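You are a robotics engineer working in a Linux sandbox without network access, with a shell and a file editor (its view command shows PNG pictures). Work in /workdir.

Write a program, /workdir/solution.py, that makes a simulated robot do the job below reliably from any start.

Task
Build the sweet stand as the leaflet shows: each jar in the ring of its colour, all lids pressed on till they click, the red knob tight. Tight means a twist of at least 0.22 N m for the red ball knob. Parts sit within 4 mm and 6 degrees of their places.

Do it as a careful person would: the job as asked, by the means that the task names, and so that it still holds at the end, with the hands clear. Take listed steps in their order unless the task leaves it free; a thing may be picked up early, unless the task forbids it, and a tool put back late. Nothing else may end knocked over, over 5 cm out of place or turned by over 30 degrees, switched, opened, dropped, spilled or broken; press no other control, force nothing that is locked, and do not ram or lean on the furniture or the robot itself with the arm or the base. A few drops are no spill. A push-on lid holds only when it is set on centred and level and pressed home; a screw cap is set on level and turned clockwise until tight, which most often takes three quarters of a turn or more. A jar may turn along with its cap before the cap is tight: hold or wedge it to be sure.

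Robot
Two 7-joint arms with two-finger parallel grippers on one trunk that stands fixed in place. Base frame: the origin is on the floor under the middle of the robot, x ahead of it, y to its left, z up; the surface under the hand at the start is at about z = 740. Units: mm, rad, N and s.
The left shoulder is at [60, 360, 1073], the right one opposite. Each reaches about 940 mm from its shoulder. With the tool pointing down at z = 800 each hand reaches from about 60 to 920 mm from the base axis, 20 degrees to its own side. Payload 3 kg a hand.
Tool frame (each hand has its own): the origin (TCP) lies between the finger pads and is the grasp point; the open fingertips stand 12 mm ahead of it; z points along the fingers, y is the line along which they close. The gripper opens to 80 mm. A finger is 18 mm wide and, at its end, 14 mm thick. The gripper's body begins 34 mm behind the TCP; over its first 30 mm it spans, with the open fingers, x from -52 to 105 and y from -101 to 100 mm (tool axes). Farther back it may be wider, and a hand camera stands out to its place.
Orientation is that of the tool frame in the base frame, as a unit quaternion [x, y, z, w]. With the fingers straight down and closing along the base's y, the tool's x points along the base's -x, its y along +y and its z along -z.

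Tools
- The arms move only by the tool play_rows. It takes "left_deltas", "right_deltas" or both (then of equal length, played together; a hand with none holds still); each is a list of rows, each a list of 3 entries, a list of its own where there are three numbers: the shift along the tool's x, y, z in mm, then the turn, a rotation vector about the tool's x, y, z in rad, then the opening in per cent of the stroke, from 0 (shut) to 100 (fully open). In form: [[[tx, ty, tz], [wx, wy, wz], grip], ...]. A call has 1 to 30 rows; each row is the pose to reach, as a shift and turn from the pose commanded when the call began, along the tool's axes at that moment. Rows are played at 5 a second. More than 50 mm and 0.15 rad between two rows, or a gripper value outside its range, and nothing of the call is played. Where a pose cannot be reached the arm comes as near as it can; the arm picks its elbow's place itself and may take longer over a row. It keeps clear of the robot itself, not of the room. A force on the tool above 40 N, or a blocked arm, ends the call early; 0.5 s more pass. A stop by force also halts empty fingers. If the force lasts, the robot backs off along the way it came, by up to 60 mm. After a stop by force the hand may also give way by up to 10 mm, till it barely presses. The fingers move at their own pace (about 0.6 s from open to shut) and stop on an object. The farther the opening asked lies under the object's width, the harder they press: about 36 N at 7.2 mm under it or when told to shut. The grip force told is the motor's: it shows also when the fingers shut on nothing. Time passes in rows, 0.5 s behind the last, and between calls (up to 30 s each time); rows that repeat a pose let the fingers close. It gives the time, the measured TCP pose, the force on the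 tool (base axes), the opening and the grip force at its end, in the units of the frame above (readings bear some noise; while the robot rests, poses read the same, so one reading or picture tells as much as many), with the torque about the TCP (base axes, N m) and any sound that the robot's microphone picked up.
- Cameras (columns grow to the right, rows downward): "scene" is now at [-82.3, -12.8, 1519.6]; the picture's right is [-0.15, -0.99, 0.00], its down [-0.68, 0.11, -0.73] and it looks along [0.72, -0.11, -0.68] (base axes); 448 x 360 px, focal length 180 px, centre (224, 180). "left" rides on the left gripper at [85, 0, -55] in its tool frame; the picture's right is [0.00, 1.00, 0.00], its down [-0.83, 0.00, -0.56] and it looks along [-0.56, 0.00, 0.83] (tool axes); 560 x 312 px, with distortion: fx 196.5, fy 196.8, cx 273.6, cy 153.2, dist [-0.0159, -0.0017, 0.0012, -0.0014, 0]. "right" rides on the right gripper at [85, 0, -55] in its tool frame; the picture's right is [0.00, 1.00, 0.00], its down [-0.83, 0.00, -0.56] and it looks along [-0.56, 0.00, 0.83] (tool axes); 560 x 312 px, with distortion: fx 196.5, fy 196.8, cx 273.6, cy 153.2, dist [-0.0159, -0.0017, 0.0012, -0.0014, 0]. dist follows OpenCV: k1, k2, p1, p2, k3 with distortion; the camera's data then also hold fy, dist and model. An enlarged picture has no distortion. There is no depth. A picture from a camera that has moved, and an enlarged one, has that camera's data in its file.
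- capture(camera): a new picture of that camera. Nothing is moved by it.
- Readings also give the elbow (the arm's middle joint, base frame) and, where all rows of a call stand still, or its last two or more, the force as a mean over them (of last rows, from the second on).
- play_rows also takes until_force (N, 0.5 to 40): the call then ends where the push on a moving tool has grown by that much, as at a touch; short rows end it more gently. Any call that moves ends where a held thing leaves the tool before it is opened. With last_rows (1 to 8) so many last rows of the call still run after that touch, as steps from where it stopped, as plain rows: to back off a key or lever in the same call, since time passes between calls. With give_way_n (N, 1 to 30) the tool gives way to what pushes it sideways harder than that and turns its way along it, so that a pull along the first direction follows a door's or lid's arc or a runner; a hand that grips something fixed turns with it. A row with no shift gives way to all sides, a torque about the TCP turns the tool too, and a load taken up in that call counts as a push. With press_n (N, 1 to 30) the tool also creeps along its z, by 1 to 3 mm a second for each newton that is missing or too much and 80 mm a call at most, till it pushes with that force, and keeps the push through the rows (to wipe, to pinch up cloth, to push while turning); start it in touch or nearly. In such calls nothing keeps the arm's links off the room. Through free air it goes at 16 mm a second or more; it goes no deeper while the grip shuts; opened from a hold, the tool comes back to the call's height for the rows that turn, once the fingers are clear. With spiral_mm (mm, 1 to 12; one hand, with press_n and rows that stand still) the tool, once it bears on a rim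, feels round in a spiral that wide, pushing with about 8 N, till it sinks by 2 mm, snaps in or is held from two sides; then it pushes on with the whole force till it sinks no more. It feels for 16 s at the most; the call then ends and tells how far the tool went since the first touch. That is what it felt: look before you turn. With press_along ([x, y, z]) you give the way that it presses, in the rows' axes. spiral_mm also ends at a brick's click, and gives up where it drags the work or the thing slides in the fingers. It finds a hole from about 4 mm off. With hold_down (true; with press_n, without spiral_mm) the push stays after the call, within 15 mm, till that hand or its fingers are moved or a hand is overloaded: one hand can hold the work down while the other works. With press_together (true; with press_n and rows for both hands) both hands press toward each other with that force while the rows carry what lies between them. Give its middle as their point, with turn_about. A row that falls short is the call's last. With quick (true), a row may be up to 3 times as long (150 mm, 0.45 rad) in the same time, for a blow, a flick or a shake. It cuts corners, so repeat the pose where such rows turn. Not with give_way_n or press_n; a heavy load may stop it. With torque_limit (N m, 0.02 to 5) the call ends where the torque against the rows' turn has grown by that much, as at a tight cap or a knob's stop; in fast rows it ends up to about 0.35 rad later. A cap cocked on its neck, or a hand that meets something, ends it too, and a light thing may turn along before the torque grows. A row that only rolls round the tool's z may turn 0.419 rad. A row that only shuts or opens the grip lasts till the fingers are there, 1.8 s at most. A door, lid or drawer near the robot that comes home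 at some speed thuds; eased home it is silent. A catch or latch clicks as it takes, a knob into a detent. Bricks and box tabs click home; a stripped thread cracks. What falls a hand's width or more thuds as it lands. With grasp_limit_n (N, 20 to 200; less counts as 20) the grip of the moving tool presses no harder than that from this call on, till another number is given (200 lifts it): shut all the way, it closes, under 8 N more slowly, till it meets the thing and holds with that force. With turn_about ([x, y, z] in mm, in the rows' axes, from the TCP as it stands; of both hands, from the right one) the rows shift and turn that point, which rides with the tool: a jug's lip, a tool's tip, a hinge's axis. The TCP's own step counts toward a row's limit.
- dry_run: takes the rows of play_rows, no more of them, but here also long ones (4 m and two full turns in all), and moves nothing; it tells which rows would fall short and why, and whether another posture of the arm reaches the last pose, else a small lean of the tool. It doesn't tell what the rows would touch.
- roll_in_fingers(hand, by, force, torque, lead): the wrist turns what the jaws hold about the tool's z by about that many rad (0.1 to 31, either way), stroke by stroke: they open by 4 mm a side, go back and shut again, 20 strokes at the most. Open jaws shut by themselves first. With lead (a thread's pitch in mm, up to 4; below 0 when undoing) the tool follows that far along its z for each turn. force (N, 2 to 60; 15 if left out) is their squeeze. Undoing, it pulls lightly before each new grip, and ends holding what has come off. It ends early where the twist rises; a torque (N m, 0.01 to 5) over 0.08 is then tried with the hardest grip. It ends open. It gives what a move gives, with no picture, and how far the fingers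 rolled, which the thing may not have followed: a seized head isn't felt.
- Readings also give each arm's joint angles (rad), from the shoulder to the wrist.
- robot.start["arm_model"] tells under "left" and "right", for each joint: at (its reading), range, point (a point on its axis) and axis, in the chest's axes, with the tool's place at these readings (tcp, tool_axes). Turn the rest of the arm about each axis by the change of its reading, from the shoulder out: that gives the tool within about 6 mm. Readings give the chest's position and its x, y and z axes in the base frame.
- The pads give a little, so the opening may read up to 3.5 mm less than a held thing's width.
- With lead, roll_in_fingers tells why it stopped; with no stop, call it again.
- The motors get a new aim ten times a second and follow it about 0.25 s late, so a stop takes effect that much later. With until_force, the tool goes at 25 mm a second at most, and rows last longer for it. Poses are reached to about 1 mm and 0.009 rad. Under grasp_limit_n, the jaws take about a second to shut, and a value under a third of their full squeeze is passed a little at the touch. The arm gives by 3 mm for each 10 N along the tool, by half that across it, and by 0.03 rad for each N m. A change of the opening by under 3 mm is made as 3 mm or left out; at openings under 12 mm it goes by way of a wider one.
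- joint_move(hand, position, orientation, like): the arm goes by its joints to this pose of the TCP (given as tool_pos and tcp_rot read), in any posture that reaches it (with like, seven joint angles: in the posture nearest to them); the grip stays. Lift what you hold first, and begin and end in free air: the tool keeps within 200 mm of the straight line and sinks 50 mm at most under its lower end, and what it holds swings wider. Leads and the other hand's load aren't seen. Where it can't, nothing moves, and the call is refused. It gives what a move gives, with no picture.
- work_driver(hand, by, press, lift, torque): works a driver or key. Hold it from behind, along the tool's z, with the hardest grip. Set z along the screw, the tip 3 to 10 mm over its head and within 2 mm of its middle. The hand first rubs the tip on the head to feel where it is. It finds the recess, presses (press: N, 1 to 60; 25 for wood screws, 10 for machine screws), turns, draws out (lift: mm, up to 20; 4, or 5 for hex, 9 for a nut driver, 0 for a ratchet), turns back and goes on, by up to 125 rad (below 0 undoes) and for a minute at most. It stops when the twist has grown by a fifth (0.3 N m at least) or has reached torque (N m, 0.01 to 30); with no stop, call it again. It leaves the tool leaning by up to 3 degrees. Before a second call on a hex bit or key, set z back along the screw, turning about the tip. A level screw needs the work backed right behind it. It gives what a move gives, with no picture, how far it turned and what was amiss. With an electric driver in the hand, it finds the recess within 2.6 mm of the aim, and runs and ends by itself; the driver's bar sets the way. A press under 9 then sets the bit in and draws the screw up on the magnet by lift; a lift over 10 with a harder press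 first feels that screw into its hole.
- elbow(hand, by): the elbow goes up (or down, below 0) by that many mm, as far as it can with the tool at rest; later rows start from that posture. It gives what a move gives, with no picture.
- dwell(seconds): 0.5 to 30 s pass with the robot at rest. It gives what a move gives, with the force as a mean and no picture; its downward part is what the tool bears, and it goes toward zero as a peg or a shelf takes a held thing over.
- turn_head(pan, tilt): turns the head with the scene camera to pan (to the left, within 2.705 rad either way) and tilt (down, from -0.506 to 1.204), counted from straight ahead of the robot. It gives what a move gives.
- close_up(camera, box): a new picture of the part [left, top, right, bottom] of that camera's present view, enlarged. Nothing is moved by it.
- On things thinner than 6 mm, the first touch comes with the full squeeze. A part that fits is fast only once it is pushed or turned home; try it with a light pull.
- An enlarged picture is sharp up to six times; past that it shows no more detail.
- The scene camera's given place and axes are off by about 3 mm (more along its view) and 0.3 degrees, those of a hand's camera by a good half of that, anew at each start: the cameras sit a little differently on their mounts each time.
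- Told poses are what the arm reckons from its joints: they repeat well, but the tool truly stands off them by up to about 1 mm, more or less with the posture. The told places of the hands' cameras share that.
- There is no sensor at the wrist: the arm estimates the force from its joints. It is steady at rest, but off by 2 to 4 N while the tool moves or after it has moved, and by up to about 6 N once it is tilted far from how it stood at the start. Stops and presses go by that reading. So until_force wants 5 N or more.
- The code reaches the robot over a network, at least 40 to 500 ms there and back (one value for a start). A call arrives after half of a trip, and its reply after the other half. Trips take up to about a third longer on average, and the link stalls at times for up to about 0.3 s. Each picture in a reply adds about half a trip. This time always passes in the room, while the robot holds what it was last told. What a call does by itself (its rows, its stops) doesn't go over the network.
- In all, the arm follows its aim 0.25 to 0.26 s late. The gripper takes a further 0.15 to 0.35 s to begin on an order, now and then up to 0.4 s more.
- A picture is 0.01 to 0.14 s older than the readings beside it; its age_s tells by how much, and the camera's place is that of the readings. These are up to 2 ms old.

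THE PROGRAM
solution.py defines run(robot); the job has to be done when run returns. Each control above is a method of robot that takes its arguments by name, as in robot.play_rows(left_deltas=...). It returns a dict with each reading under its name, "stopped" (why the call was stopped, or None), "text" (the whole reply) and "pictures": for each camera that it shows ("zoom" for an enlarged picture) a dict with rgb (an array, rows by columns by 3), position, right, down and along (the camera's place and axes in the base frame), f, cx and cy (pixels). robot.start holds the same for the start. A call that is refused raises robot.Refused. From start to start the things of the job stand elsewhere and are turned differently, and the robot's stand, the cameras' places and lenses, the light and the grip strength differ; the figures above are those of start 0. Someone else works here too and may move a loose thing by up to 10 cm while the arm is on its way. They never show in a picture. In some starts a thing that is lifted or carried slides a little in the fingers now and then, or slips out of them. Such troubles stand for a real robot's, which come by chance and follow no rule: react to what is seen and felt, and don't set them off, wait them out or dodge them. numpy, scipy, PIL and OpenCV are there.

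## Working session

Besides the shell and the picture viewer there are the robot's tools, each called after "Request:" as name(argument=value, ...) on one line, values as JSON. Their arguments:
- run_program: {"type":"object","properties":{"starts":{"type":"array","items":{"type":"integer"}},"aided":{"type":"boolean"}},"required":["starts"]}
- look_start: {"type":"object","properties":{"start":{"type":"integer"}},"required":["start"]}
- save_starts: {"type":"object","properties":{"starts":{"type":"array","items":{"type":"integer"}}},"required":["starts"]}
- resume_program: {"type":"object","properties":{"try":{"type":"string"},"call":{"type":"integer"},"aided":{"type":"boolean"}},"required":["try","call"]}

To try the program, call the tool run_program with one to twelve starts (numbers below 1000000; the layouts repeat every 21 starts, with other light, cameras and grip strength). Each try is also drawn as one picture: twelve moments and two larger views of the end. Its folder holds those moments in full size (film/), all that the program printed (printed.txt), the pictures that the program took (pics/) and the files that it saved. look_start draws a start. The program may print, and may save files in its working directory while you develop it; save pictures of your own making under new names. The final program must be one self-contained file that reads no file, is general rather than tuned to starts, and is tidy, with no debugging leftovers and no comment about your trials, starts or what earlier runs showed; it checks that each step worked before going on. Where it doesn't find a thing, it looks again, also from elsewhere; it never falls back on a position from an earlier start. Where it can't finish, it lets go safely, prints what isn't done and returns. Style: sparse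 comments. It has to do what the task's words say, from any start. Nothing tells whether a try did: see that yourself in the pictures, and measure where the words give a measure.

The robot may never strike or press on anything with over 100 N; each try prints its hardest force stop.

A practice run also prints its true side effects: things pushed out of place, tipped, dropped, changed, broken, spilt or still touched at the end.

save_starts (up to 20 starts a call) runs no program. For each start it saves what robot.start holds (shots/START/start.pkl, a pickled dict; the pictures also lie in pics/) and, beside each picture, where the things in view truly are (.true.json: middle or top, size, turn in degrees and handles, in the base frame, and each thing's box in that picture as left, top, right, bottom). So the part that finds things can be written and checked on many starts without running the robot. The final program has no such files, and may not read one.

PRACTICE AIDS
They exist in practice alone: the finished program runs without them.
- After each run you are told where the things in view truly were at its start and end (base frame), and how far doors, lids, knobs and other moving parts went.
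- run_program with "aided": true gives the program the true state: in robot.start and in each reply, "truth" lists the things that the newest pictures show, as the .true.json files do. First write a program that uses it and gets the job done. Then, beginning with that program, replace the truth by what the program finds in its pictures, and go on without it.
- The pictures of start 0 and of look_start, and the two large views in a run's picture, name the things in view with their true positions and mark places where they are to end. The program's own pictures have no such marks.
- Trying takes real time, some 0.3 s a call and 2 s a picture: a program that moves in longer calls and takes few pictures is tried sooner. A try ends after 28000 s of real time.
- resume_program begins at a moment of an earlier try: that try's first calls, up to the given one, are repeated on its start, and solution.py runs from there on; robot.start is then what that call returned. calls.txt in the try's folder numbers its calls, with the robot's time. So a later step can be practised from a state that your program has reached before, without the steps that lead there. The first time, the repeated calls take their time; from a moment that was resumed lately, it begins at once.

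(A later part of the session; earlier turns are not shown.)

```bash
cd /workdir && sed -n 1,400p src/f_job.py
```

```text
HOVER = 90.0
SIDESTEPS = [0 * UP] + [polar(r, a, 0) for r, first in ((1.6, 0), (2.8, 30), (3.2, 0)) for a in range(first, 360, 60)]
LOOKOUTS = {'left': [(660, 330, 180), (820, 230, 180), (660, 120, 180), (810, 30, 170)],
            'right': [(660, -560, 180), (820, -440, 180), (660, -310, 180), (800, -130, -170), (640, -50, -170)]}
PARKING = {'left': (430, 300, 1080), 'right': (430, -480, 1080)}
UNSEEN = [(760, -170, 110, TABLE, 1015), (780, 150, 200, TABLE, 875)]  # kept clear of till the table has been seen
TWIST, LEAD = 0.38, 1.25
EASY_REACH = 920.0


class Plan(NamedTuple):
    grasp: Grasp
    height: float  # of the pads over the foot
    take: Stance
    put: Stance
    cost: float


class Scene:
    """Knows where the parts are, and looks for them."""

    def __init__(self, robot):
        self.robot = robot
        self.left, self.right = self.arms = Arm(robot, 'left'), Arm(robot, 'right')
        self.base, self.rod = Part('base', BASE), Part('rod', ROD)
        self.tier, self.knob = Part('upper tier', TIER), Part('knob', KNOB)
        self.long, self.short = Part('long sleeve', LONG), Part('short sleeve', SHORT)
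        self.jars = {colour: Part(colour + ' jar', JAR, colour) for colour in COLOURS}
        self.lids = [Part('lid', LID) for _ in COLOURS]
        self.parts = [self.base, self.rod, self.tier, self.long, self.short, self.knob, *self.jars.values(), *self.lids]
        self.trays, self.obstacles, self.overviews = [], {}, []
        self.rng = np.random.default_rng(0)

    def known(self, *skip):
        return [part for part in self.parts if part.pos is not None and part not in skip]

    def cylinders(self, *skip):
        return [cylinder for part in self.known(*skip) for cylinder in part.cylinders()]

    def space(self, arm, *skip):
        other = self.left if arm is self.right else self.right
        things = self.cylinders(arm.held, *skip) + [*self.obstacles.values()] if self.base.on_stand else UNSEEN
        return Space(things + other.cylinders(), self.trays)

    def go(self, arm, poses):
        """Goes to the easiest of these poses of the tool; tells whether there was one within reach."""
        space = self.space(arm)
        postures = np.vstack([arm.postures(p, R) for p, R in poses])
        if not len(postures):
            return False
        cost = arm.strain(postures, space) + 0.05 * norm(postures - arm.q)
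        for i in cost.argsort()[:200]:
            if np.isfinite(cost[i]) and arm.gaps(postures[i], space) > 10:
                arm.travel(postures[i], space)
                return True
        return False

    def park(self, arm):
        if not arm.parked:
            arm.parked = self.go(arm, [(np.array(PARKING[arm.side]), attitude(yaw * DEG, 0.0)) for yaw in (-30, 0, 30)])

    def call_on(self, arm):
        self.park(self.left if arm is self.right else self.right)

    def picture(self, arm, box):
        return self.robot.close_up(camera=arm.side, box=[int(round(edge)) for edge in box])['pictures']['zoom']

    def calibrate(self, arm):
        """Finds how the camera sits on the hand, from the pads of the open fingers."""
        arm.jaws(80)
        mount, share = mount_from(self.picture(arm, (134, 156, 414, 312)))
        if share > 0.5:
            arm.mount = mount

    def look(self, arm, points, margin):
        """An enlarged view of these points and a margin round them, with the fingers masked."""
        d = (np.array(points) - arm.p - arm.R @ CAMERA) @ arm.R @ CAMERA_AXES
        depth = np.maximum(d[:, 2:], 40)
        pixels, pad = PICTURE / 2 - [6, 3] + FOCAL * d[:, :2] / depth, FOCAL * margin / depth
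        low, high = np.maximum((pixels - pad).min(0), 0), np.minimum((pixels + pad).max(0), PICTURE)
        size = PICTURE * np.clip(max(*((high - low) / PICTURE), FOCAL / depth.min() / 3.8), 0.2, 1)
        corner = np.clip((low + high - size) / 2, 0, PICTURE - size)
        view = View(self.picture(arm, np.r_[corner, corner + size]), arm.mount)
        view.cover_hand(arm.opening)
        return view

    def inspect(self, arm, point, height=150.0, margin=50, aside=polar(28, 180, 0)):
        """A view of the point from a height over it and a little aside."""
        self.call_on(arm)
        for height in (height, height + 60, height + 120):
            eye = point + aside + height * UP
            turns = attitude(YAWS[::4], np.arctan2(-aside @ rot_z(YAWS[::4]), height)[:, 0] - 19 * DEG)
            if self.go(arm, [(eye - R @ CAMERA, R) for R in turns]):
                return self.look(arm, [point], margin)
        raise Trouble('no place to look from')

    def move_stand(self, pos, R):
        if not self.base.on_stand:
            self.base.pos = self.rod.pos = pos
            self.base.on_stand = self.rod.on_stand = True
        origin, turn = self.base.pos, R @ self.base.R.T
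        for part in self.parts:
            if part.on_stand:
                part.pos, part.R = pos + turn @ (part.pos - origin), turn @ part.R

    def locate(self, part, view, span):
        """Measures where a part stands; one that is hidden from this view keeps its place."""
        fit = part.fit([view], span, self.cylinders(part))
        if fit.points and fit.share < max(0.25, 0.45 - 0.07 * (part.misses + part.fitted)):
            part.misses += 1
            part.astray = (part.on_stand or part.misses > 1) and part.kind not in (BASE, ROD)
            raise Trouble(f'the {part.name} is not where it was')
        if part is self.base:
            self.move_stand(fit.pos, fit.R)
        else:
            part.pos, part.R = fit.pos, fit.R

    def overview(self, spread):
        views = []
        for arm in self.arms:
            self.call_on(arm)
            for x, y, yaw in LOOKOUTS[arm.side]:
                R = attitude(yaw * DEG, -24 * DEG)
                eye = np.r_[[x, y] + self.rng.uniform(-spread, spread, 2), 1180]
                if self.go(arm, [(eye - R @ CAMERA, R)]):
                    views.append(View(self.picture(arm, (82, 0, 466, 214)), arm.mount))
        return views

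    def survey(self):
        """Finds the trays, the base and the parts beside it from above; new and moved ones anywhere on the table."""
        for part in self.known():
            part.astray |= part.lies()
        parts = [self.base] + [part for part in self.parts
                               if part.kind not in (BASE, ROD) and not part.on_stand and not part.astray]
        for spread in (15 * self.base.on_stand, 40, 40):
            self.overviews = self.overview(spread)
            top = TopView(self.overviews)
            self.trays = self.trays or top.trays()
            if not self.trays:
                continue
            parts = [part for part in parts
                     if part.pos is None or part.fit(top.views, 3, self.cylinders(part)).share < 0.5]
            for part in self.known(*parts):
                if not part.astray and (part is self.base or not part.on_stand):
                    top.keep_off(part.pos, part.radius)
            for part, fit in top.find(parts, self.trays).items():
                parts.remove(part)
                if part is not self.base:
                    part.pos, part.R = fit.pos, fit.R
                    part.astray = fit.share < 0.38 or part is self.knob and part.misses > 0
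                elif not part.on_stand or norm(fit.pos - part.pos) > 4:
                    self.move_stand(fit.pos, fit.R)
                if part.kind in (LONG, SHORT):
                    self.obstacles.setdefault('peg of the ' + part.name, (*part.pos[:2], 6, TABLE, TABLE + 35))
            if all(part.pos is not None for part in parts):
                break
        if not self.base.on_stand:
            raise Trouble('the trays and the base are not found')
        for part in parts:
            part.astray = part is not self.base

    def levels(self, part, xy):
        """Heights at which a fallen part may lie about here."""
        under = [other for other in self.known(part) if other.radius > 20 and not other.lies()
                 and norm(xy - other.pos[:2]) < other.radius + 15]
        tops = [other.pos[2] + max(top for r, _, top in other.kind.shape if r > 20) - 4 for other in under]
        covered = any(norm(xy - other.pos[:2]) < other.radius - 15 for other in under)
        return np.unique(np.round(tops + ([] if covered else [floor_at(xy, self.trays)])))

    def has_room(self, part, middle):
        solid = [cylinder for cylinder in self.cylinders(part) if cylinder[2] > 9]
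        twins = [other for other in self.known(part) if other.kind is part.kind]
        return gap_to(solid, middle[None], 0) > -3 and all(norm(middle - twin.middle()) > 14 for twin in twins)

    def hints(self, part, views, levels):
        """Places in these views that look like the part and are not taken, as cell and level, the likeliest first."""
        found = []
        for level in levels:
            top = TopView(views)
            likeness = top.likeness(part, level)
            for plate in {self.base, self.tier} & {*self.known(part)} if part.kind is LID else ():
                for colour in LOWER if plate is self.base else UPPER:
                    top.keep_off(plate.ring(colour), 5)
            for _ in range(20):
                cell = top.claim(likeness, 14, 0.15)
                if cell is None:
                    break
                for z in self.levels(part, cell):
                    if abs(z - level) < 5 and self.has_room(part, np.r_[cell, z + min(part.radius, part.height / 2)]):
                        found.append((top.at(likeness, cell), cell, z))
        return [entry[1:] for entry in sorted(found, key=lambda entry: -entry[0])]

    def seek(self, part, place):
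        """The best fit for the part in close views round a place."""
        near_seat = part.seat is not None and norm((place - part.seat)[:2]) < 60
        middle = np.r_[place[:2], part.seat[2] if near_seat else TABLE] + min(part.height / 2, 40) * UP
        arm, views = self.left if place[1] > 50 else self.right, []
        for azimuth in (180, 70, -70, 130, -130):
            if len(views) < 3:
                with suppress(Trouble):
                    views.append(self.inspect(arm, middle, 230, 75 + part.radius, polar(70, azimuth, 0)))
        blockers = np.array([c for c in self.cylinders(part) if norm(c[:2] - place[:2]) < 150 + c[2]])
        R = rot_z(heading(part.R))
        best, most = Fit(place, R, 0.0), 0
        if len(views) < 2:
            return best
        tiles = [place[:2] + 30 * np.array([i, j]) for i in range(-3, 4) for j in range(-3, 4) if np.hypot(i, j) < 3.1]
        levels = {level for xy in tiles for level in self.levels(part, xy)}
        rounds = [[(part.seat, R, 6)]] if near_seat else []
        rounds += [[(*pose, 10) for pose in part.rests(*hint)] for hint in self.hints(part, views, levels)[:4]]
        rounds += [[(np.r_[xy, level], R, 16) for xy in tiles for level in self.levels(part, xy)]]
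        for guesses in rounds:
            fits = [part.fit_resting(views, *guess, blockers) for guess in guesses]
            fits = [fit for fit in fits if fit.points > 70 and self.has_room(part, part.middle(fit))]
            for rough in sorted(fits, key=lambda fit: -fit.evidence())[:4]:
                fit = part.fit_freely(views, rough.pos, rough.R, blockers)
                if fit.evidence() + rough.evidence() / 2 > most:
                    best, most = fit, fit.evidence() + rough.evidence() / 2
            if best.share > part.kind.proof + 0.1:
                break
        return best

    def places_to_look(self, part):
        if part.pos is not None:
            yield part.middle()
        hints = self.hints(part, self.overviews, (TABLE + 2, TABLE + PLATE + 4))
        on_table = [np.r_[cell, level] for cell, level in hints if cell[0] > self.trays[0].middle[0] - 215]
        yield from on_table[:3]

    def search(self, part):
        """Looks closely for a part round its last place, then wherever the overview shows something like it."""
        part.astray = False
        for place in self.places_to_look(part):
            fit = self.seek(part, place)
            if fit.share > part.kind.proof:
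                part.pos, part.R = fit.pos, fit.R if tilt(fit.R) > 3 * DEG else rot_z(heading(fit.R))
                floor = floor_at(part.pos, self.trays)
                if tilt(part.R) == 0 and part.pos[2] < floor + 8:
                    part.pos[2] = floor
                offset = part.middle() - self.base.pos
                part.on_stand = offset[2] > PLATE + 6 and norm(offset[:2]) < self.base.radius
                return
        print(f'the {part.name} is not found')
        if not part.fitted:
            part.pos, part.on_stand = None, False


class Handling(Scene):
    """Takes parts, carries them and puts them down."""

    def takes(self, arm, part, *skip):
        """A function of a grasp and a pitch against the part's axis: each yaw's cost and stance for taking the part."""
        space, axis = self.space(arm, part, *skip), part.R[:, 2] @ rot_z(YAWS)
        skew = np.minimum(abs(axis[:, 1]), 0.99)
        rise = part.kind.rise if part.on_stand else HOVER

        @cache
        def options(grasp, pitch):
            awkward = (skew / (grasp.slop if part.lies() else 0.2)) ** 2
            passes = (grasp.width + 18 * skew) / np.sqrt(1 - skew ** 2) < grasp.opening - 6
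            lean = np.where(passes & (awkward < 2.5 + part.misses), np.arctan2(axis[:, 0], axis[:, 2]), np.nan)
            pads = part.grip_point(grasp.level(pitch))
            costs, stances = arm.approaches(pads, pitch - lean, grasp.opening, rise, space)
            costs += awkward
            return np.where(costs > 2.5 + part.misses, np.inf, costs), stances

        return options

    def puts(self, arm, part, goal, rise, support=None, slant=0.0):
        """The same for putting the part at goal; one that stays lying is to have its top toward the robot."""
        space = self.space(arm, part, support)

        @cache
        def options(grasp, pitch):
            axis = rot_y(np.sign(pitch) * slant)[:, 2]
            pads = goal + rot_z(YAWS) @ (part.foot_over(0 * UP, axis) + grasp.level(pitch) * axis)
            pads[:, 2] = np.maximum(pads[:, 2], goal[2] + 12.5)
            costs, stances = arm.approaches(pads, pitch - np.sign(pitch) * slant, grasp.width + 10, rise, space)
            if part.lies() and slant == tilt(part.R) and not arm.held:
                costs += np.where(np.sign(pitch) * np.cos(YAWS) < -0.9, 0, np.inf)
            return costs, stances

        return options

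    def plan(self, part, holds, takes, puts):
        """The best of these ways to hold the part, or None."""
        best, least = None, np.inf
        turn = round(wrap(heading(self.base.R) - heading(part.R)) / (YAWS[1] - YAWS[0]))
        for dislike, grasp, pitch in holds:
            if least < 0.3 + dislike or np.isinf(takes(grasp, pitch)[0].min()):
                continue
            (take, take_stances), (put, put_stances) = takes(grasp, pitch), puts(grasp, pitch)
            i = take.argmin()
            ways = [norm(stance.posture - take_stances[i].posture) if stance else 0 for stance in put_stances]
            j = (put + 0.05 * np.array(ways)).argmin()
            if part.kind is TIER:
                i = (take + np.roll(put, -turn)).argmin()
                j = (i + turn) % len(YAWS)
            if take[i] + put[j] + dislike < least:
                least = take[i] + put[j] + dislike
                best = Plan(grasp, grasp.level(pitch), take_stances[i], put_stances[j], least)
        return best

    def come_over(self, arm, stance):
        arm.travel(stance.posture, self.space(arm))
        arm.way_out = arm.p[2]

    def reach_round(self, arm, part, stance, height, opening):
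        """Brings the open fingers round the part at a height over its foot, looking at it on the way."""
        planned, steep = Fit(part.pos, part.R, 1.0), stance.R[2, 0] > -0.7
        self.call_on(arm)
        arm.jaws(opening)
        if not steep:
            self.locate(part, self.inspect(arm, part.pos + part.height * part.R[:, 2]), 10)
        self.come_over(arm, stance)
        for attempt in range(4):
            before, span = part.pos, 5 if attempt else 10
            view = self.look(arm, [part.pos, part.pos + part.height * part.R[:, 2]], part.radius + span)
            self.locate(part, view, span if steep else 2)
            if norm(part.pos - planned.pos) > 12 or norm(part.R[:, 2] - planned.R[:, 2]) > 8 * DEG:
                raise Trouble(f'the {part.name} has shifted')
            pads, top = part.grip_point(height), max(cylinder[4] for cylinder in part.cylinders())
            goal = pads - stance.R @ PAD + arm.p - view.p
            arm.jump(goal + (top + 16 - pads[2]) * UP, stance.R)
            if attempt and norm(part.pos - before) < 2.5:
                break
        arm.slide(goal - arm.p, 4, until_force=9)
        if norm(goal - arm.p) > 3:
            part.astray = True
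            raise Trouble(f'the fingers met something at the {part.name}')
        return goal + stance.R @ PAD

    def take(self, arm, part, plan):
        """Takes the part and carries it over its goal."""
        grasp, height, take, put, _ = plan
        pads = self.reach_round(arm, part, take, height, grasp.opening)
        axes = arm.R.T @ part.R
        axes = Rotation.align_vectors([axes[:, 2] * [1, 0, 1]], [axes[:, 2]])[0].as_matrix() @ axes
        foot = arm.R.T @ (pads - arm.p) * [1, 0, 1] + axes @ part.R.T @ (part.pos - part.grip_point(height))
        arm.jaws(0)
        if abs(arm.opening - grasp.width) > 2.5:
            part.astray = part.on_stand
            raise Trouble(f'the {part.name} is not in the fingers')
        arm.hold(part, foot, axes)
        part.on_stand, arm.heard = False, ''
        arm.back_out()
        self.come_over(arm, put)

    def check_hold(self, arm, view):
        """Measures how the held part sits in the fingers, in which it may have slid; tells whether it was seen."""
        part, pos, R = arm.held, view.p + view.R @ arm.foot, view.R @ arm.axes
        across, best = view.R[:, 1], None
        swing = turn_about(view.p + view.R @ PAD - pos, across)
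        motions = [np.r_[np.cross(across, UP), 0, 0, 0], Z, swing, np.r_[across, 0, 0, 0]]
        motions += [TURN] if part.kind is TIER else []
        for slid in np.arange(0, max(arm.slack(), 1), 4):
            spans = (3, 3, min(2 + slid / 3, 6), 0.7, 2)[:len(motions)]
            fit = match([view], part.outline, pos - slid * UP, R, motions, spans, self.cylinders(part))
            if best is None or fit.share > max(best.share + 0.1, 0.55):
                best = fit
            if best.share > 0.72:
                break
        if best.share > 0.5:
            arm.hold(part, view.R.T @ (best.pos - view.p), view.R.T @ best.R)
            part.pos = best.pos
        return best.share > 0.5

    def levelled(self, arm, R):
        """These tool axes, turned so that the held part stands upright, and the tier in line with the base."""
        lean = np.cross(R @ arm.axes[:, 2], UP) @ R[:, 1]
        R = R @ rot_y(lean) if 1.2 * DEG < abs(lean) < 30 * DEG else R
        turn = wrap(heading(self.base.R) - heading(R @ arm.axes))
        return rot_z(turn) @ R if arm.held is self.tier and abs(turn) < 12 * DEG else R

    def sink(self, arm, z, step=1.2, force=6):
        """Lowers the held part till its foot is at z or it touches; tells how far above z it is."""
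        for _ in range(8):
            drop = arm.foot_pos()[2] - z
            stroke = min(drop, 30 * step)
            if drop < 1 or arm.slide(-stroke * UP, step, until_force=force)['stopped'] or stroke == drop:
                break
        return arm.foot_pos()[2] - z

    def look_at_hold(self, arm):
        foot = arm.foot_pos()
        return self.check_hold(arm, self.look(arm, [foot - 10 * UP, foot + arm.held.height * UP], arm.held.radius + 12))

    def rests_within(self, arm, z, slack):
        """Whether the held part's foot is less than slack over z; it may have slid down to there."""
        if arm.foot_pos()[2] > z + slack:
            self.look_at_hold(arm)
        return arm.foot_pos()[2] <= z + slack

    def line_up(self, R, mark, span, seat, height, depth=0):
        """Brings the held part's foot to a height over seat(), which follows the mark as it is seen."""
        arm, part = self.right, self.right.held
        for span in (span, 3):
            foot = arm.foot_pos()
```

```bash
cd /workdir && sed -n 401,760p src/f_job.py; cat src/z_log.py src/z_drop.py
```

```text
            view = self.look(arm, [foot + part.height * UP, foot, seat() - depth * UP], part.radius + span + 8)
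            self.check_hold(arm, view)
            if mark:
                self.locate(mark, view, span)
            R = self.levelled(arm, R)
            arm.jump(arm.p + seat() + height * UP - view.p - R @ arm.R.T @ view.R @ arm.foot, R)
        return R

    def enter(self, arm, R, z, slack):
        """Lowers the held part to z; where it catches higher than slack, tries again a little to the side."""
        start = arm.foot_pos()
        for sidestep in SIDESTEPS:
            if sidestep.any():
                arm.slide((start[2] - arm.foot_pos()[2]) * UP)
                arm.jump(start + sidestep - R @ arm.foot, R)
            self.sink(arm, z)
            if self.rests_within(arm, z, slack):
                return
        raise Trouble(f'the {arm.held.name} does not go in')

    def release(self, arm, pos, on_stand=True):
        part = arm.held
        part.pos, part.R, part.on_stand = pos, part.R if part.lies() else rot_z(heading(part.R)), on_stand
        arm.hold(None)
        arm.jaws(arm.opening + 10)

    def free_spots(self, radius, *skip):
        """Places on and between the trays where a part may stay for a while, the handiest first."""
        left, right = self.trays
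        between = Tray((left.middle + right.middle) / 2, 0.0)
        others = np.array(self.cylinders(*skip) + [*self.obstacles.values()])
        spots = []
        for xy in TopView.CELLS[::10, ::10].reshape(-1, 2):
            depths = np.array([tray.depth(xy) for tray in (left, right, between)])
            room = min(*abs(depths[:2]) + 10, depths.max() + 10, *norm(others[:, :2] - xy) - others[:, 2])
            if room > radius + 22:
                spots.append((norm(xy - (600, -40)) - 3 * min(room - radius, 60), np.r_[xy, floor_at(xy, self.trays)]))
        chosen = []
        for _, spot in sorted(spots, key=lambda entry: entry[0]):
            if all(norm(spot - other) > 45 for other in chosen):
                chosen.append(spot)
        return chosen[:12]

    def set_down(self, arm, spot, R):
        part = arm.held
        doubt = 0 if self.look_at_hold(arm) else min(arm.slack(), 15)
        R = self.levelled(arm, R)
        foot = part.foot_over(spot, R @ arm.axes[:, 2])
        arm.jump(foot + (18 + doubt) * UP - R @ arm.foot, R)
        self.sink(arm, foot[2] - 12)
        if not self.rests_within(arm, foot[2], 9 + doubt):
            self.obstacles['touched'] = (*spot[:2], 30, TABLE, arm.foot_pos()[2])
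            raise Trouble(f'no room for the {part.name}')
        self.release(arm, np.r_[arm.foot_pos()[:2], foot[2]], on_stand=False)
        arm.back_out()

    def put_aside(self, arm):
        part = arm.held
        pitch = np.arctan2(-arm.axes[0, 2], -arm.axes[2, 2])
        grasp = Grasp((PAD - arm.foot) @ arm.axes[:, 2], arm.opening, arm.opening)
        turn = wrap(heading(self.base.R) - heading(attitude(YAWS, pitch + 0 * YAWS) @ arm.axes))
        slant = tilt(part.R) if abs(pitch) > 65 * DEG else 0.0
        for spot in self.free_spots(part.span(slant), part):
            costs, stances = self.puts(arm, part, spot, HOVER, slant=slant)(grasp, pitch)
            i = (costs + (part is self.tier) * 3 * turn ** 2).argmin()
            if np.isfinite(costs[i]):
                self.come_over(arm, stances[i])
                return self.set_down(arm, spot, stances[i].R)
        raise Trouble(f'no place to put the {part.name} down')

    def arms_for(self, part):
        return self.arms if part.pos[1] > -150 else [self.right]

    def relay(self, part, slant, suits=None):
        """Puts the part at a slant on the first free spot that suits; tells whether an arm had a way."""
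        for arm in self.arms:
            self.park(arm)
        holds, takes = part.relay_holds(slant), {arm: self.takes(arm, part) for arm in self.arms_for(part)}
        takes = {arm: takes[arm] for arm in takes if any(np.isfinite(takes[arm](*hold[1:])[0].min()) for hold in holds)}
        for spot in filter(suits or np.any, self.free_spots(part.span(slant), part) if takes else []):
            plans = {arm: self.plan(part, holds, takes[arm], self.puts(arm, part, spot, HOVER, slant=slant))
                     for arm in takes}
            if any(plans.values()):
                arm, lay = min(filter(plans.get, plans), key=lambda arm: plans[arm].cost), part.lies()
                self.take(arm, part, plans[arm])
                self.set_down(arm, spot, plans[arm].put.R)
                if lay:
                    self.search(part)
                return True
        return False

    def move_closer(self, part, puts):
        """Brings the part a step nearer to standing where the right arm can take it for fitting."""
        def handy(spot):
            twin = Part(part.name, part.kind)
            twin.pos, twin.R = spot, self.base.R
            return self.plan(twin, part.fitting_holds(), self.takes(self.right, twin, part), puts)

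        if not part.lies():
            return self.relay(part, 0.0, handy)
        for turning, slant in enumerate(part.next_slants()):
            for _ in range(2 if part.kind in (LONG, SHORT) else 1):
                if not slant and self.relay(part, slant, handy) or self.relay(part, slant):
                    part.turned_round += turning
                    return True
                if part.kind in (LONG, SHORT):
                    part.reverse()
        return False

    def clear_way(self, part):
        """Moves one of the loose parts that bar the best way to this one."""
        loose = [other for other in self.known(part) if not other.on_stand and other is not self.tier]
        ways = []
        for arm in self.arms_for(part):
            takes = self.takes(arm, part, *loose)
            for dislike, grasp, pitch in part.relay_holds(part.next_slants()[-1]):
                for cost, stance in zip(*takes(grasp, pitch)):
                    if np.isfinite(cost):
                        balls = arm.sweep(stance, grasp.opening, part.kind.rise if part.on_stand else HOVER)
                        barring = [other for other in loose if gap_to(other.cylinders(), *balls) < 12]
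                        ways.append((dislike + cost + 1.5 * len(barring), barring, balls))
        _, barring, balls = min(ways, key=lambda way: way[0], default=(0, [], None))
        for other in barring:
            def suits(spot):
                return gap_to([(*spot[:2], other.radius, TABLE, spot[2] + other.height)], *balls) > 25

            if self.relay(other, other.righted(), suits):
                return True
        return False

    def draw_in(self, part):
        """Moves a part closer that stands at the end of the arms' reach, while the stand does not yet bar the way."""
        for _ in range(5):
            if part.pos is None or min(norm(part.middle() - arm.kin.shoulder) for arm in self.arms) < EASY_REACH:
                return
            if not self.relay(part, part.righted()) and not self.clear_way(part):
                return

    def fetch(self, candidates, seat, support=None):
        """Carries the first of these parts that the right arm can fit over seat, and gives the tool's axes there."""
        for _ in range(8):
            candidates = [part for part in candidates if part.pos is not None]
            if not candidates:
                raise Trouble('a part is missing')
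            self.call_on(self.right)
            puts = {part: self.puts(self.right, part, seat, part.kind.rise, support) for part in candidates}
            for part in (part for part in candidates if not part.lies()):
                plan = self.plan(part, part.fitting_holds(), self.takes(self.right, part), puts[part])
                if plan:
                    part.seat = seat
                    self.take(self.right, part, plan)
                    return plan.put.R
            if not any(map(self.move_closer, candidates, puts.values())) and not any(map(self.clear_way, candidates)):
                break
        for part in candidates:
            part.misses += 1
        raise Trouble(f'no way to fetch the {candidates[0].name}')

    def free_hands(self):
        for arm in self.arms:
            if arm.held:
                arm.stay()
                arm.back_out()
                self.put_aside(arm)
            elif arm.grip == 0:
                arm.jaws(arm.opening + 12)
            arm.back_out()


class Job(Handling):
    """The steps of the leaflet. Each may be begun again after a setback."""

    def __init__(self, robot):
        super().__init__(robot)
        lower, upper = ([self.jars[colour] for colour in rings] for rings in (LOWER, UPPER))
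        self.stages = [(self.seat_jar, lower[:3], 'in its ring'), (self.draw_in, [self.knob], 'within reach'),
                       (self.seat_jar, lower[3:], 'in its ring'), (self.close_jar, lower, 'closed'),
                       *[(self.thread, [part], 'on the rod') for part in (self.long, self.tier, self.short)],
                       (self.start_knob, [self.knob], 'on the rod'), (self.tighten, [self.knob], 'tight'),
                       (self.seat_jar, upper[:], 'in its ring'), (self.close_jar, upper, 'closed')]

    def seat_jar(self, jar):
        arm, plate = self.right, self.base if jar.colour in LOWER else self.tier

        def seat():
            return plate.ring(jar.colour)

        if not (jar.on_stand and jar.stands_at(seat())):
            R = self.line_up(self.fetch([jar], seat()), plate, 10, seat, RING_HEIGHT + 6)
            self.enter(arm, R, seat()[2] - 4, 8)
            self.release(arm, seat())
            arm.back_out()
            self.locate(jar, self.look(arm, [jar.pos, jar.pos + 40 * UP], 36), 3)
        jar.pos, jar.R, jar.fitted = np.r_[jar.pos[:2], seat()[2]], np.eye(3), True

    def close_jar(self, jar):
        arm = self.right

        def seat():
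            return jar.pos + LID_SEAT * UP

        if any(lid.fitted and norm(lid.pos - seat()) < 15 for lid in self.lids):
            return
        lids = [lid for lid in self.lids if not lid.fitted and lid.pos is not None]
        lids.sort(key=lambda lid: -norm(lid.pos - arm.kin.shoulder))
        fallen = [lid for lid in lids if (lid.on_stand or lid.lies()) and lid.misses < 2]
        R = self.line_up(self.fetch(fallen or lids, seat(), jar), jar, 3, seat, 15, LID_SEAT - 15)
        self.enter(arm, R, seat()[2] - 4, 9)
        for force in (20, 26, 30):
            if 'snap' not in arm.heard:
                arm.stay(8, press_n=force, press_along=(-arm.R[2]).tolist())
        if 'snap' not in arm.heard:
            arm.slide(-4 * UP, 0.3, until_force=9)
        if 'snap' not in arm.heard:
            raise Trouble(f'no click from the lid of the {jar.name}')
        arm.slide(0.25 * max(0, arm.force[2]) * UP)
        arm.held.fitted = True
        self.release(arm, seat())
        arm.back_out()

    def place(self, part):
        return self.rod.pos + STACK[part.kind] * UP

    def over_rod(self, part):
        """Fetches the part and lines it up just over the rod's tip."""
        mark = {SHORT: self.rod, KNOB: self.short}.get(part.kind)

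        def tip():
            return np.r_[(mark or self.rod).pos[:2], TABLE + ROD_TOP]

        if not mark and not part.on_stand:
            self.locate(self.rod, self.inspect(self.right, tip()), 5)
        return self.line_up(self.fetch([part], self.place(part)), mark, 4, tip, 6, 25 if mark else 0)

    def in_place(self, part):
        turned = abs(wrap(heading(part.R) - heading(self.base.R))) if part is self.tier else 0
        return part.on_stand and part.stands_at(self.place(part)) and turned < 3.5 * DEG

    def thread(self, part):
        arm, level = self.right, self.place(part)[2]
        if not self.in_place(part):
            self.enter(arm, self.over_rod(part), TABLE + ROD_TOP - 22, 3)
            self.sink(arm, level + 16, 4, 12)
            if self.sink(arm, level - 10) < 4 or not self.rests_within(arm, level, 14):
                raise Trouble(f'the {part.name} does not come to rest at its height')
            self.release(arm, self.place(part))
            arm.back_out()
            top = part.pos + part.height * UP
            self.locate(part, self.inspect(arm, top, TABLE + 400 - top[2], 25 + part.radius), 3)
            if not self.in_place(part):
                raise Trouble(f'the {part.name} is off its place')
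        part.pos, part.fitted = np.r_[part.pos[:2], level], True

    def start_knob(self, knob):
        """Turns the knob onto its thread, till it holds against a light pull."""
        if knob.fitted:
            return
        arm = self.right
        self.over_rod(knob)
        start, tip = arm.foot_pos(), TABLE + ROD_TOP
        for sidestep in SIDESTEPS[:1] + SIDESTEPS[7:13]:
            arm.roll(-1.2 - arm.q[6])
            arm.jump(start + sidestep - arm.R @ arm.foot, arm.R)
            if self.sink(arm, tip - 7) > 2:
                arm.roll(2.8, press_n=5)
                low = arm.p[2]
                for _ in range(2):
                    arm.slide(6 * UP, 0.4, until_force=7)
                if arm.p[2] < low + 2:
                    knob.fitted = True
                    self.release(arm, np.r_[self.rod.pos[:2], tip - 2])
                    return arm.back_out()
            arm.slide((start[2] - arm.foot_pos()[2]) * UP)
        raise Trouble('the knob does not take the thread')

    def tighten(self, knob):
        arm, grasp = self.right, KNOB.grasps[0]
        costs, stances = self.puts(arm, knob, knob.pos, KNOB.rise)(grasp, 0.0)
        if np.isinf(costs.min()):
            raise Trouble('the knob is out of reach')
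        self.reach_round(arm, knob, stances[costs.argmin()], grasp.height + 4, grasp.opening)
        rolled, stops = 0, 0
        for _ in range(6):
            reply = arm.call(self.robot.roll_in_fingers, hand=arm.side, by=20, force=20, torque=TWIST, lead=LEAD)
            rolled += reply['fingers rolled']
            stops = stops + 1 if 'rose to the torque' in reply['text'] else 0
            if stops >= (1 if rolled > 20 else 2):
                knob.pos = self.place(knob)
                arm.jaws(grasp.opening)
                return arm.back_out()
        raise Trouble('the knob does not come tight')

    def recover(self):
        self.free_hands()
        self.survey()
        for part in self.parts:
            if part.astray:
                self.search(part)

    def build(self):
        """Works through the steps, and stops at one that keeps failing."""
        for arm in self.arms:
            self.calibrate(arm)
        setbacks, unsure = 0, True
        for step, parts, _ in self.stages:
            while parts and setbacks < 6:
                try:
                    if unsure:
                        self.recover()
                    unsure = False
                    step(parts[0])
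                    parts.pop(0)
                    setbacks = 0
                except Trouble as trouble:
                    print('setback:', trouble)
                    setbacks, unsure = setbacks + 1, True
                    if setbacks % 2 == 0:
                        parts.append(parts.pop(0))

    def report(self):
        undone = [f'the {part.name} is not {state}' for _, parts, state in self.stages for part in parts]
        undone += [f'the {part.name} has left its place' for part in self.parts if part.fitted and not part.on_stand]
        return 'Not done: ' + '; '.join(undone) if undone else 'The stand is built.'

    def withdraw(self):
        """Clears both hands; what cannot be put aside is lowered where it is."""
        try:
            self.free_hands()
        except Trouble:
            for arm in self.arms:
                if arm.held:
                    arm.way_out = arm.p[2]
                    self.sink(arm, TABLE - 10, 3, 8)
                    self.release(arm, arm.foot_pos(), on_stand=False)
            self.free_hands()
        for arm in self.arms:
            self.park(arm)


def run(robot):
    job = Job(robot)
    try:
        job.build()
    finally:
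        with suppress(Trouble):
            job.withdraw()
        print(job.report())


import pickle, time, sys, traceback
np.set_printoptions(precision=1, suppress=True, linewidth=200)
LOG, ST = [], dict(n=0, truth=[], t=0.0)
OUT = open('log.txt', 'w')
_print = print
def say(*a): _print(*a, file=OUT, flush=True)
def print(*a): _print(f'[{ST["t"]:.0f}]', *a); say(f'[{ST["t"]:.0f}] >>>', *a)
_match, _read, _View, _call = match, Arm.read, View.__init__, Arm.call
def picture(self, arm, box):
    o = self.robot.close_up(camera=arm.side, box=[int(round(e)) for e in box]); ST['n'] += 1
    ST['truth'] = o.get('truth') or []; p = o['pictures']['zoom']
    if 'heard' in o['text']: say('    ! in picture', o['text'])
    LOG.append(dict(k='pic', n=ST['n'], side=arm.side, opening=arm.opening, p=arm.p, R=arm.R, truth=ST['truth'], mount=arm.mount, held=arm.held and arm.held.name, t=ST['t'],
                    cam={k: v for k, v in p.items() if k != 'rgb'}, by=[f.name for f in traceback.extract_stack()[-7:-1]]))
    return p
Scene.picture = picture
def vinit(self, p, m): _View(self, p, m); self.n = ST['n']
View.__init__ = vinit
def true_of(part, pos):
    key = {'base': 'stand base', 'rod': 'stand base', 'upper tier': 'upper tier', 'long sleeve': 'long', 'short sleeve': 'short', 'lid': 'jar lid', 'knob': 'knob'}.get(part, part.split()[0] + ' sweet')
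    c = [t for t in ST['truth'] if key in t['name']]
    if not c: return None
    P = lambda t: np.array([*t['centre'][:2], t['foot_top_z'][0]])
    t = min(c, key=lambda t: norm(P(t) - pos))
    return None if part == 'lid' and norm(P(t) - pos) > 30 else (P(t), t['yaw'] + 90, t['tilt'])
def match(views, outline, pos, R, motions, spans, blockers=()):
    out = _match(views, outline, pos, R, motions, spans, blockers)
    f = sys._getframe(1); by = f.f_code.co_name
    if by == 'fit': by = f.f_back.f_code.co_name
    if by in ('fit_resting', 'fit_freely'): return out
    name = outline.__self__.name if hasattr(outline, '__self__') else outline.__name__
    tr = true_of(name, out[0])
    LOG.append(dict(k='match', by=by, name=name, outline=outline.__name__, ns=[v.n for v in views], pos=pos, R=R, motions=motions, spans=spans, blockers=blockers if by != 'fit_freely' else (), out=tuple(out), true=tr))
    if by not in ('survey', '<listcomp>', 'fit_freely') and not (by == 'refine' and ST['n'] < 12) or by == 'fit_freely' and out[2] > 0.4:
        e = '' if tr is None else f'err {out[0] - tr[0]} prior {pos - tr[0]}' + (f' yaw {wrap(heading(out[1]) - tr[1] * DEG) / DEG:.1f}' if name in ('base', 'upper tier') else '') + (f' truetilt {tr[2]}' if tr[2] else '')
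        say(f'    #{views[0].n} {by} {name} share {out[2]:.2f}{"" if out[3] else " hidden"} moved {out[0] - pos} tilt {tilt(out[1]) / DEG:.1f} {e}')
    return out
def read(self, reply):
    ST['t'] = reply['time']
    x = [l for l in reply['text'].split('\n') if l.startswith('heard') or 'left the tool' in l or 'short' in l or 'limit' in l or 'rolled' in l or 'twist' in l or 'block' in l]
    if x: say('    !', ST['t'], x, reply[self.side + '_tool_pos'], reply[self.side + '_opening'], [f.name for f in traceback.extract_stack()[-7:-2]])
    st = reply.get('stopped')
    if st and "as much as was asked" not in st: say("    ! STOP", ST["t"], st, reply[self.side + '_tool_pos'], reply[self.side + '_wrist_force'], [f.name for f in traceback.extract_stack()[-7:-2]])
    if any('limit' in l or 'thud' in l or 'crack' in l for l in x): print(x)
    return _read(self, reply)
Arm.read = read
def call(self, tool, **k):
    try: return _call(self, tool, **k)
    except Refusal as e: say('    ! refused', e, self.p, self.q.tolist(), k); raise
Arm.call = call
def traced(cls, name, show):
    f = getattr(cls, name)
    def g(self, *a, **k):
        t = time.process_time(); r = f(self, *a, **k); say(f'  [{ST["t"]:.0f}] {name}', show(self, a, r), f'cpu {time.process_time() - t:.1f}'); return r
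    setattr(cls, name, g)
def yp(R): return round(np.arctan2(-R[2, 0], -R[2, 2]) / DEG), round(np.arctan2(-R[0, 1], R[1, 1]) / DEG)
traced(Handling, 'plan', lambda s, a, r: (a[0].name, a[0].pos.round().tolist(), r and (r[0].height, yp(r.take.R), yp(r.put.R))))
traced(Handling, 'relay', lambda s, a, r: (a[0].name, round(a[1] / DEG), r, a[0].pos))
traced(Handling, 'clear_way', lambda s, a, r: (a[0].name, r))
traced(Scene, 'seek', lambda s, a, r: (a[0].name, a[1], '->', r.pos, round(tilt(r.R) / DEG), round(r.share, 2), r.points))
traced(Handling, 'take', lambda s, a, r: (a[0].side, a[1].name, a[0].opening))
traced(Handling, 'sink', lambda s, a, r: f'{a[1]:.0f} {r:.1f} force {a[0].force}')
traced(Scene, 'survey', lambda s, a, r: [p.name for p in s.parts if p.pos is None or p.astray])
traced(Scene, 'search', lambda s, a, r: (a[0].name, a[0].pos, round(tilt(a[0].R) / DEG), a[0].pos is not None and true_of(a[0].name, a[0].pos)))
for n in ('seat_jar', 'close_jar', 'thread', 'start_knob', 'tighten'): traced(Job, n, lambda s, a, r: a[0].name + ' DONE')
_run = run
def run(robot):
    try: _run(robot)
    finally: pickle.dump(LOG, open('log.pkl', 'wb')); print('cpu', round(time.process_time()))

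DROP = dict(rng=None, at=None, done=set(), p=0.22)
def drop(arm):
    DROP['at'] = None; part = arm.held; say(f'[{ST["t"]:.0f}] INJECT drop', part.name, arm.side, part.pos)
    arm.held = None; arm.jaws(arm.opening + 16); arm.held = part; arm.grip = 0.0; arm.stay(5)
_take, _back, _swing = Handling.take, Arm.back_out, Arm.swing
def take(self, arm, part, plan):
    if DROP['rng'] is None: DROP['rng'] = np.random.default_rng(int(self.robot.start['pictures']['scene']['rgb'].sum()))
    g = DROP['rng']; DROP['at'] = None
    if part not in DROP['done'] and g.random() < (0.04 if part.kind is LID else 0.04 if part.kind is JAR else 0.5 if part.kind is KNOB else 0.1):
        DROP['at'] = ('carry', g.uniform(0.05, 0.9)); DROP['done'].add(part)
    try: return _take(self, arm, part, plan)
    finally: DROP['at'] = None
def back_out(self):
    if self.held and DROP['at'] and DROP['at'][0] == 'lift':
        self.slide(DROP['at'][1] * UP, 10); drop(self)
    return _back(self)
def swing(self, q, halvings=2):
    if self.held and DROP['at'] and DROP['at'][0] == 'carry':
        f = DROP['at'][1]; DROP['at'] = None; _swing(self, self.q + f * (q - self.q)); drop(self)
    return _swing(self, q, halvings)
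Handling.take, Arm.back_out, Arm.swing = take, back_out, swing
```

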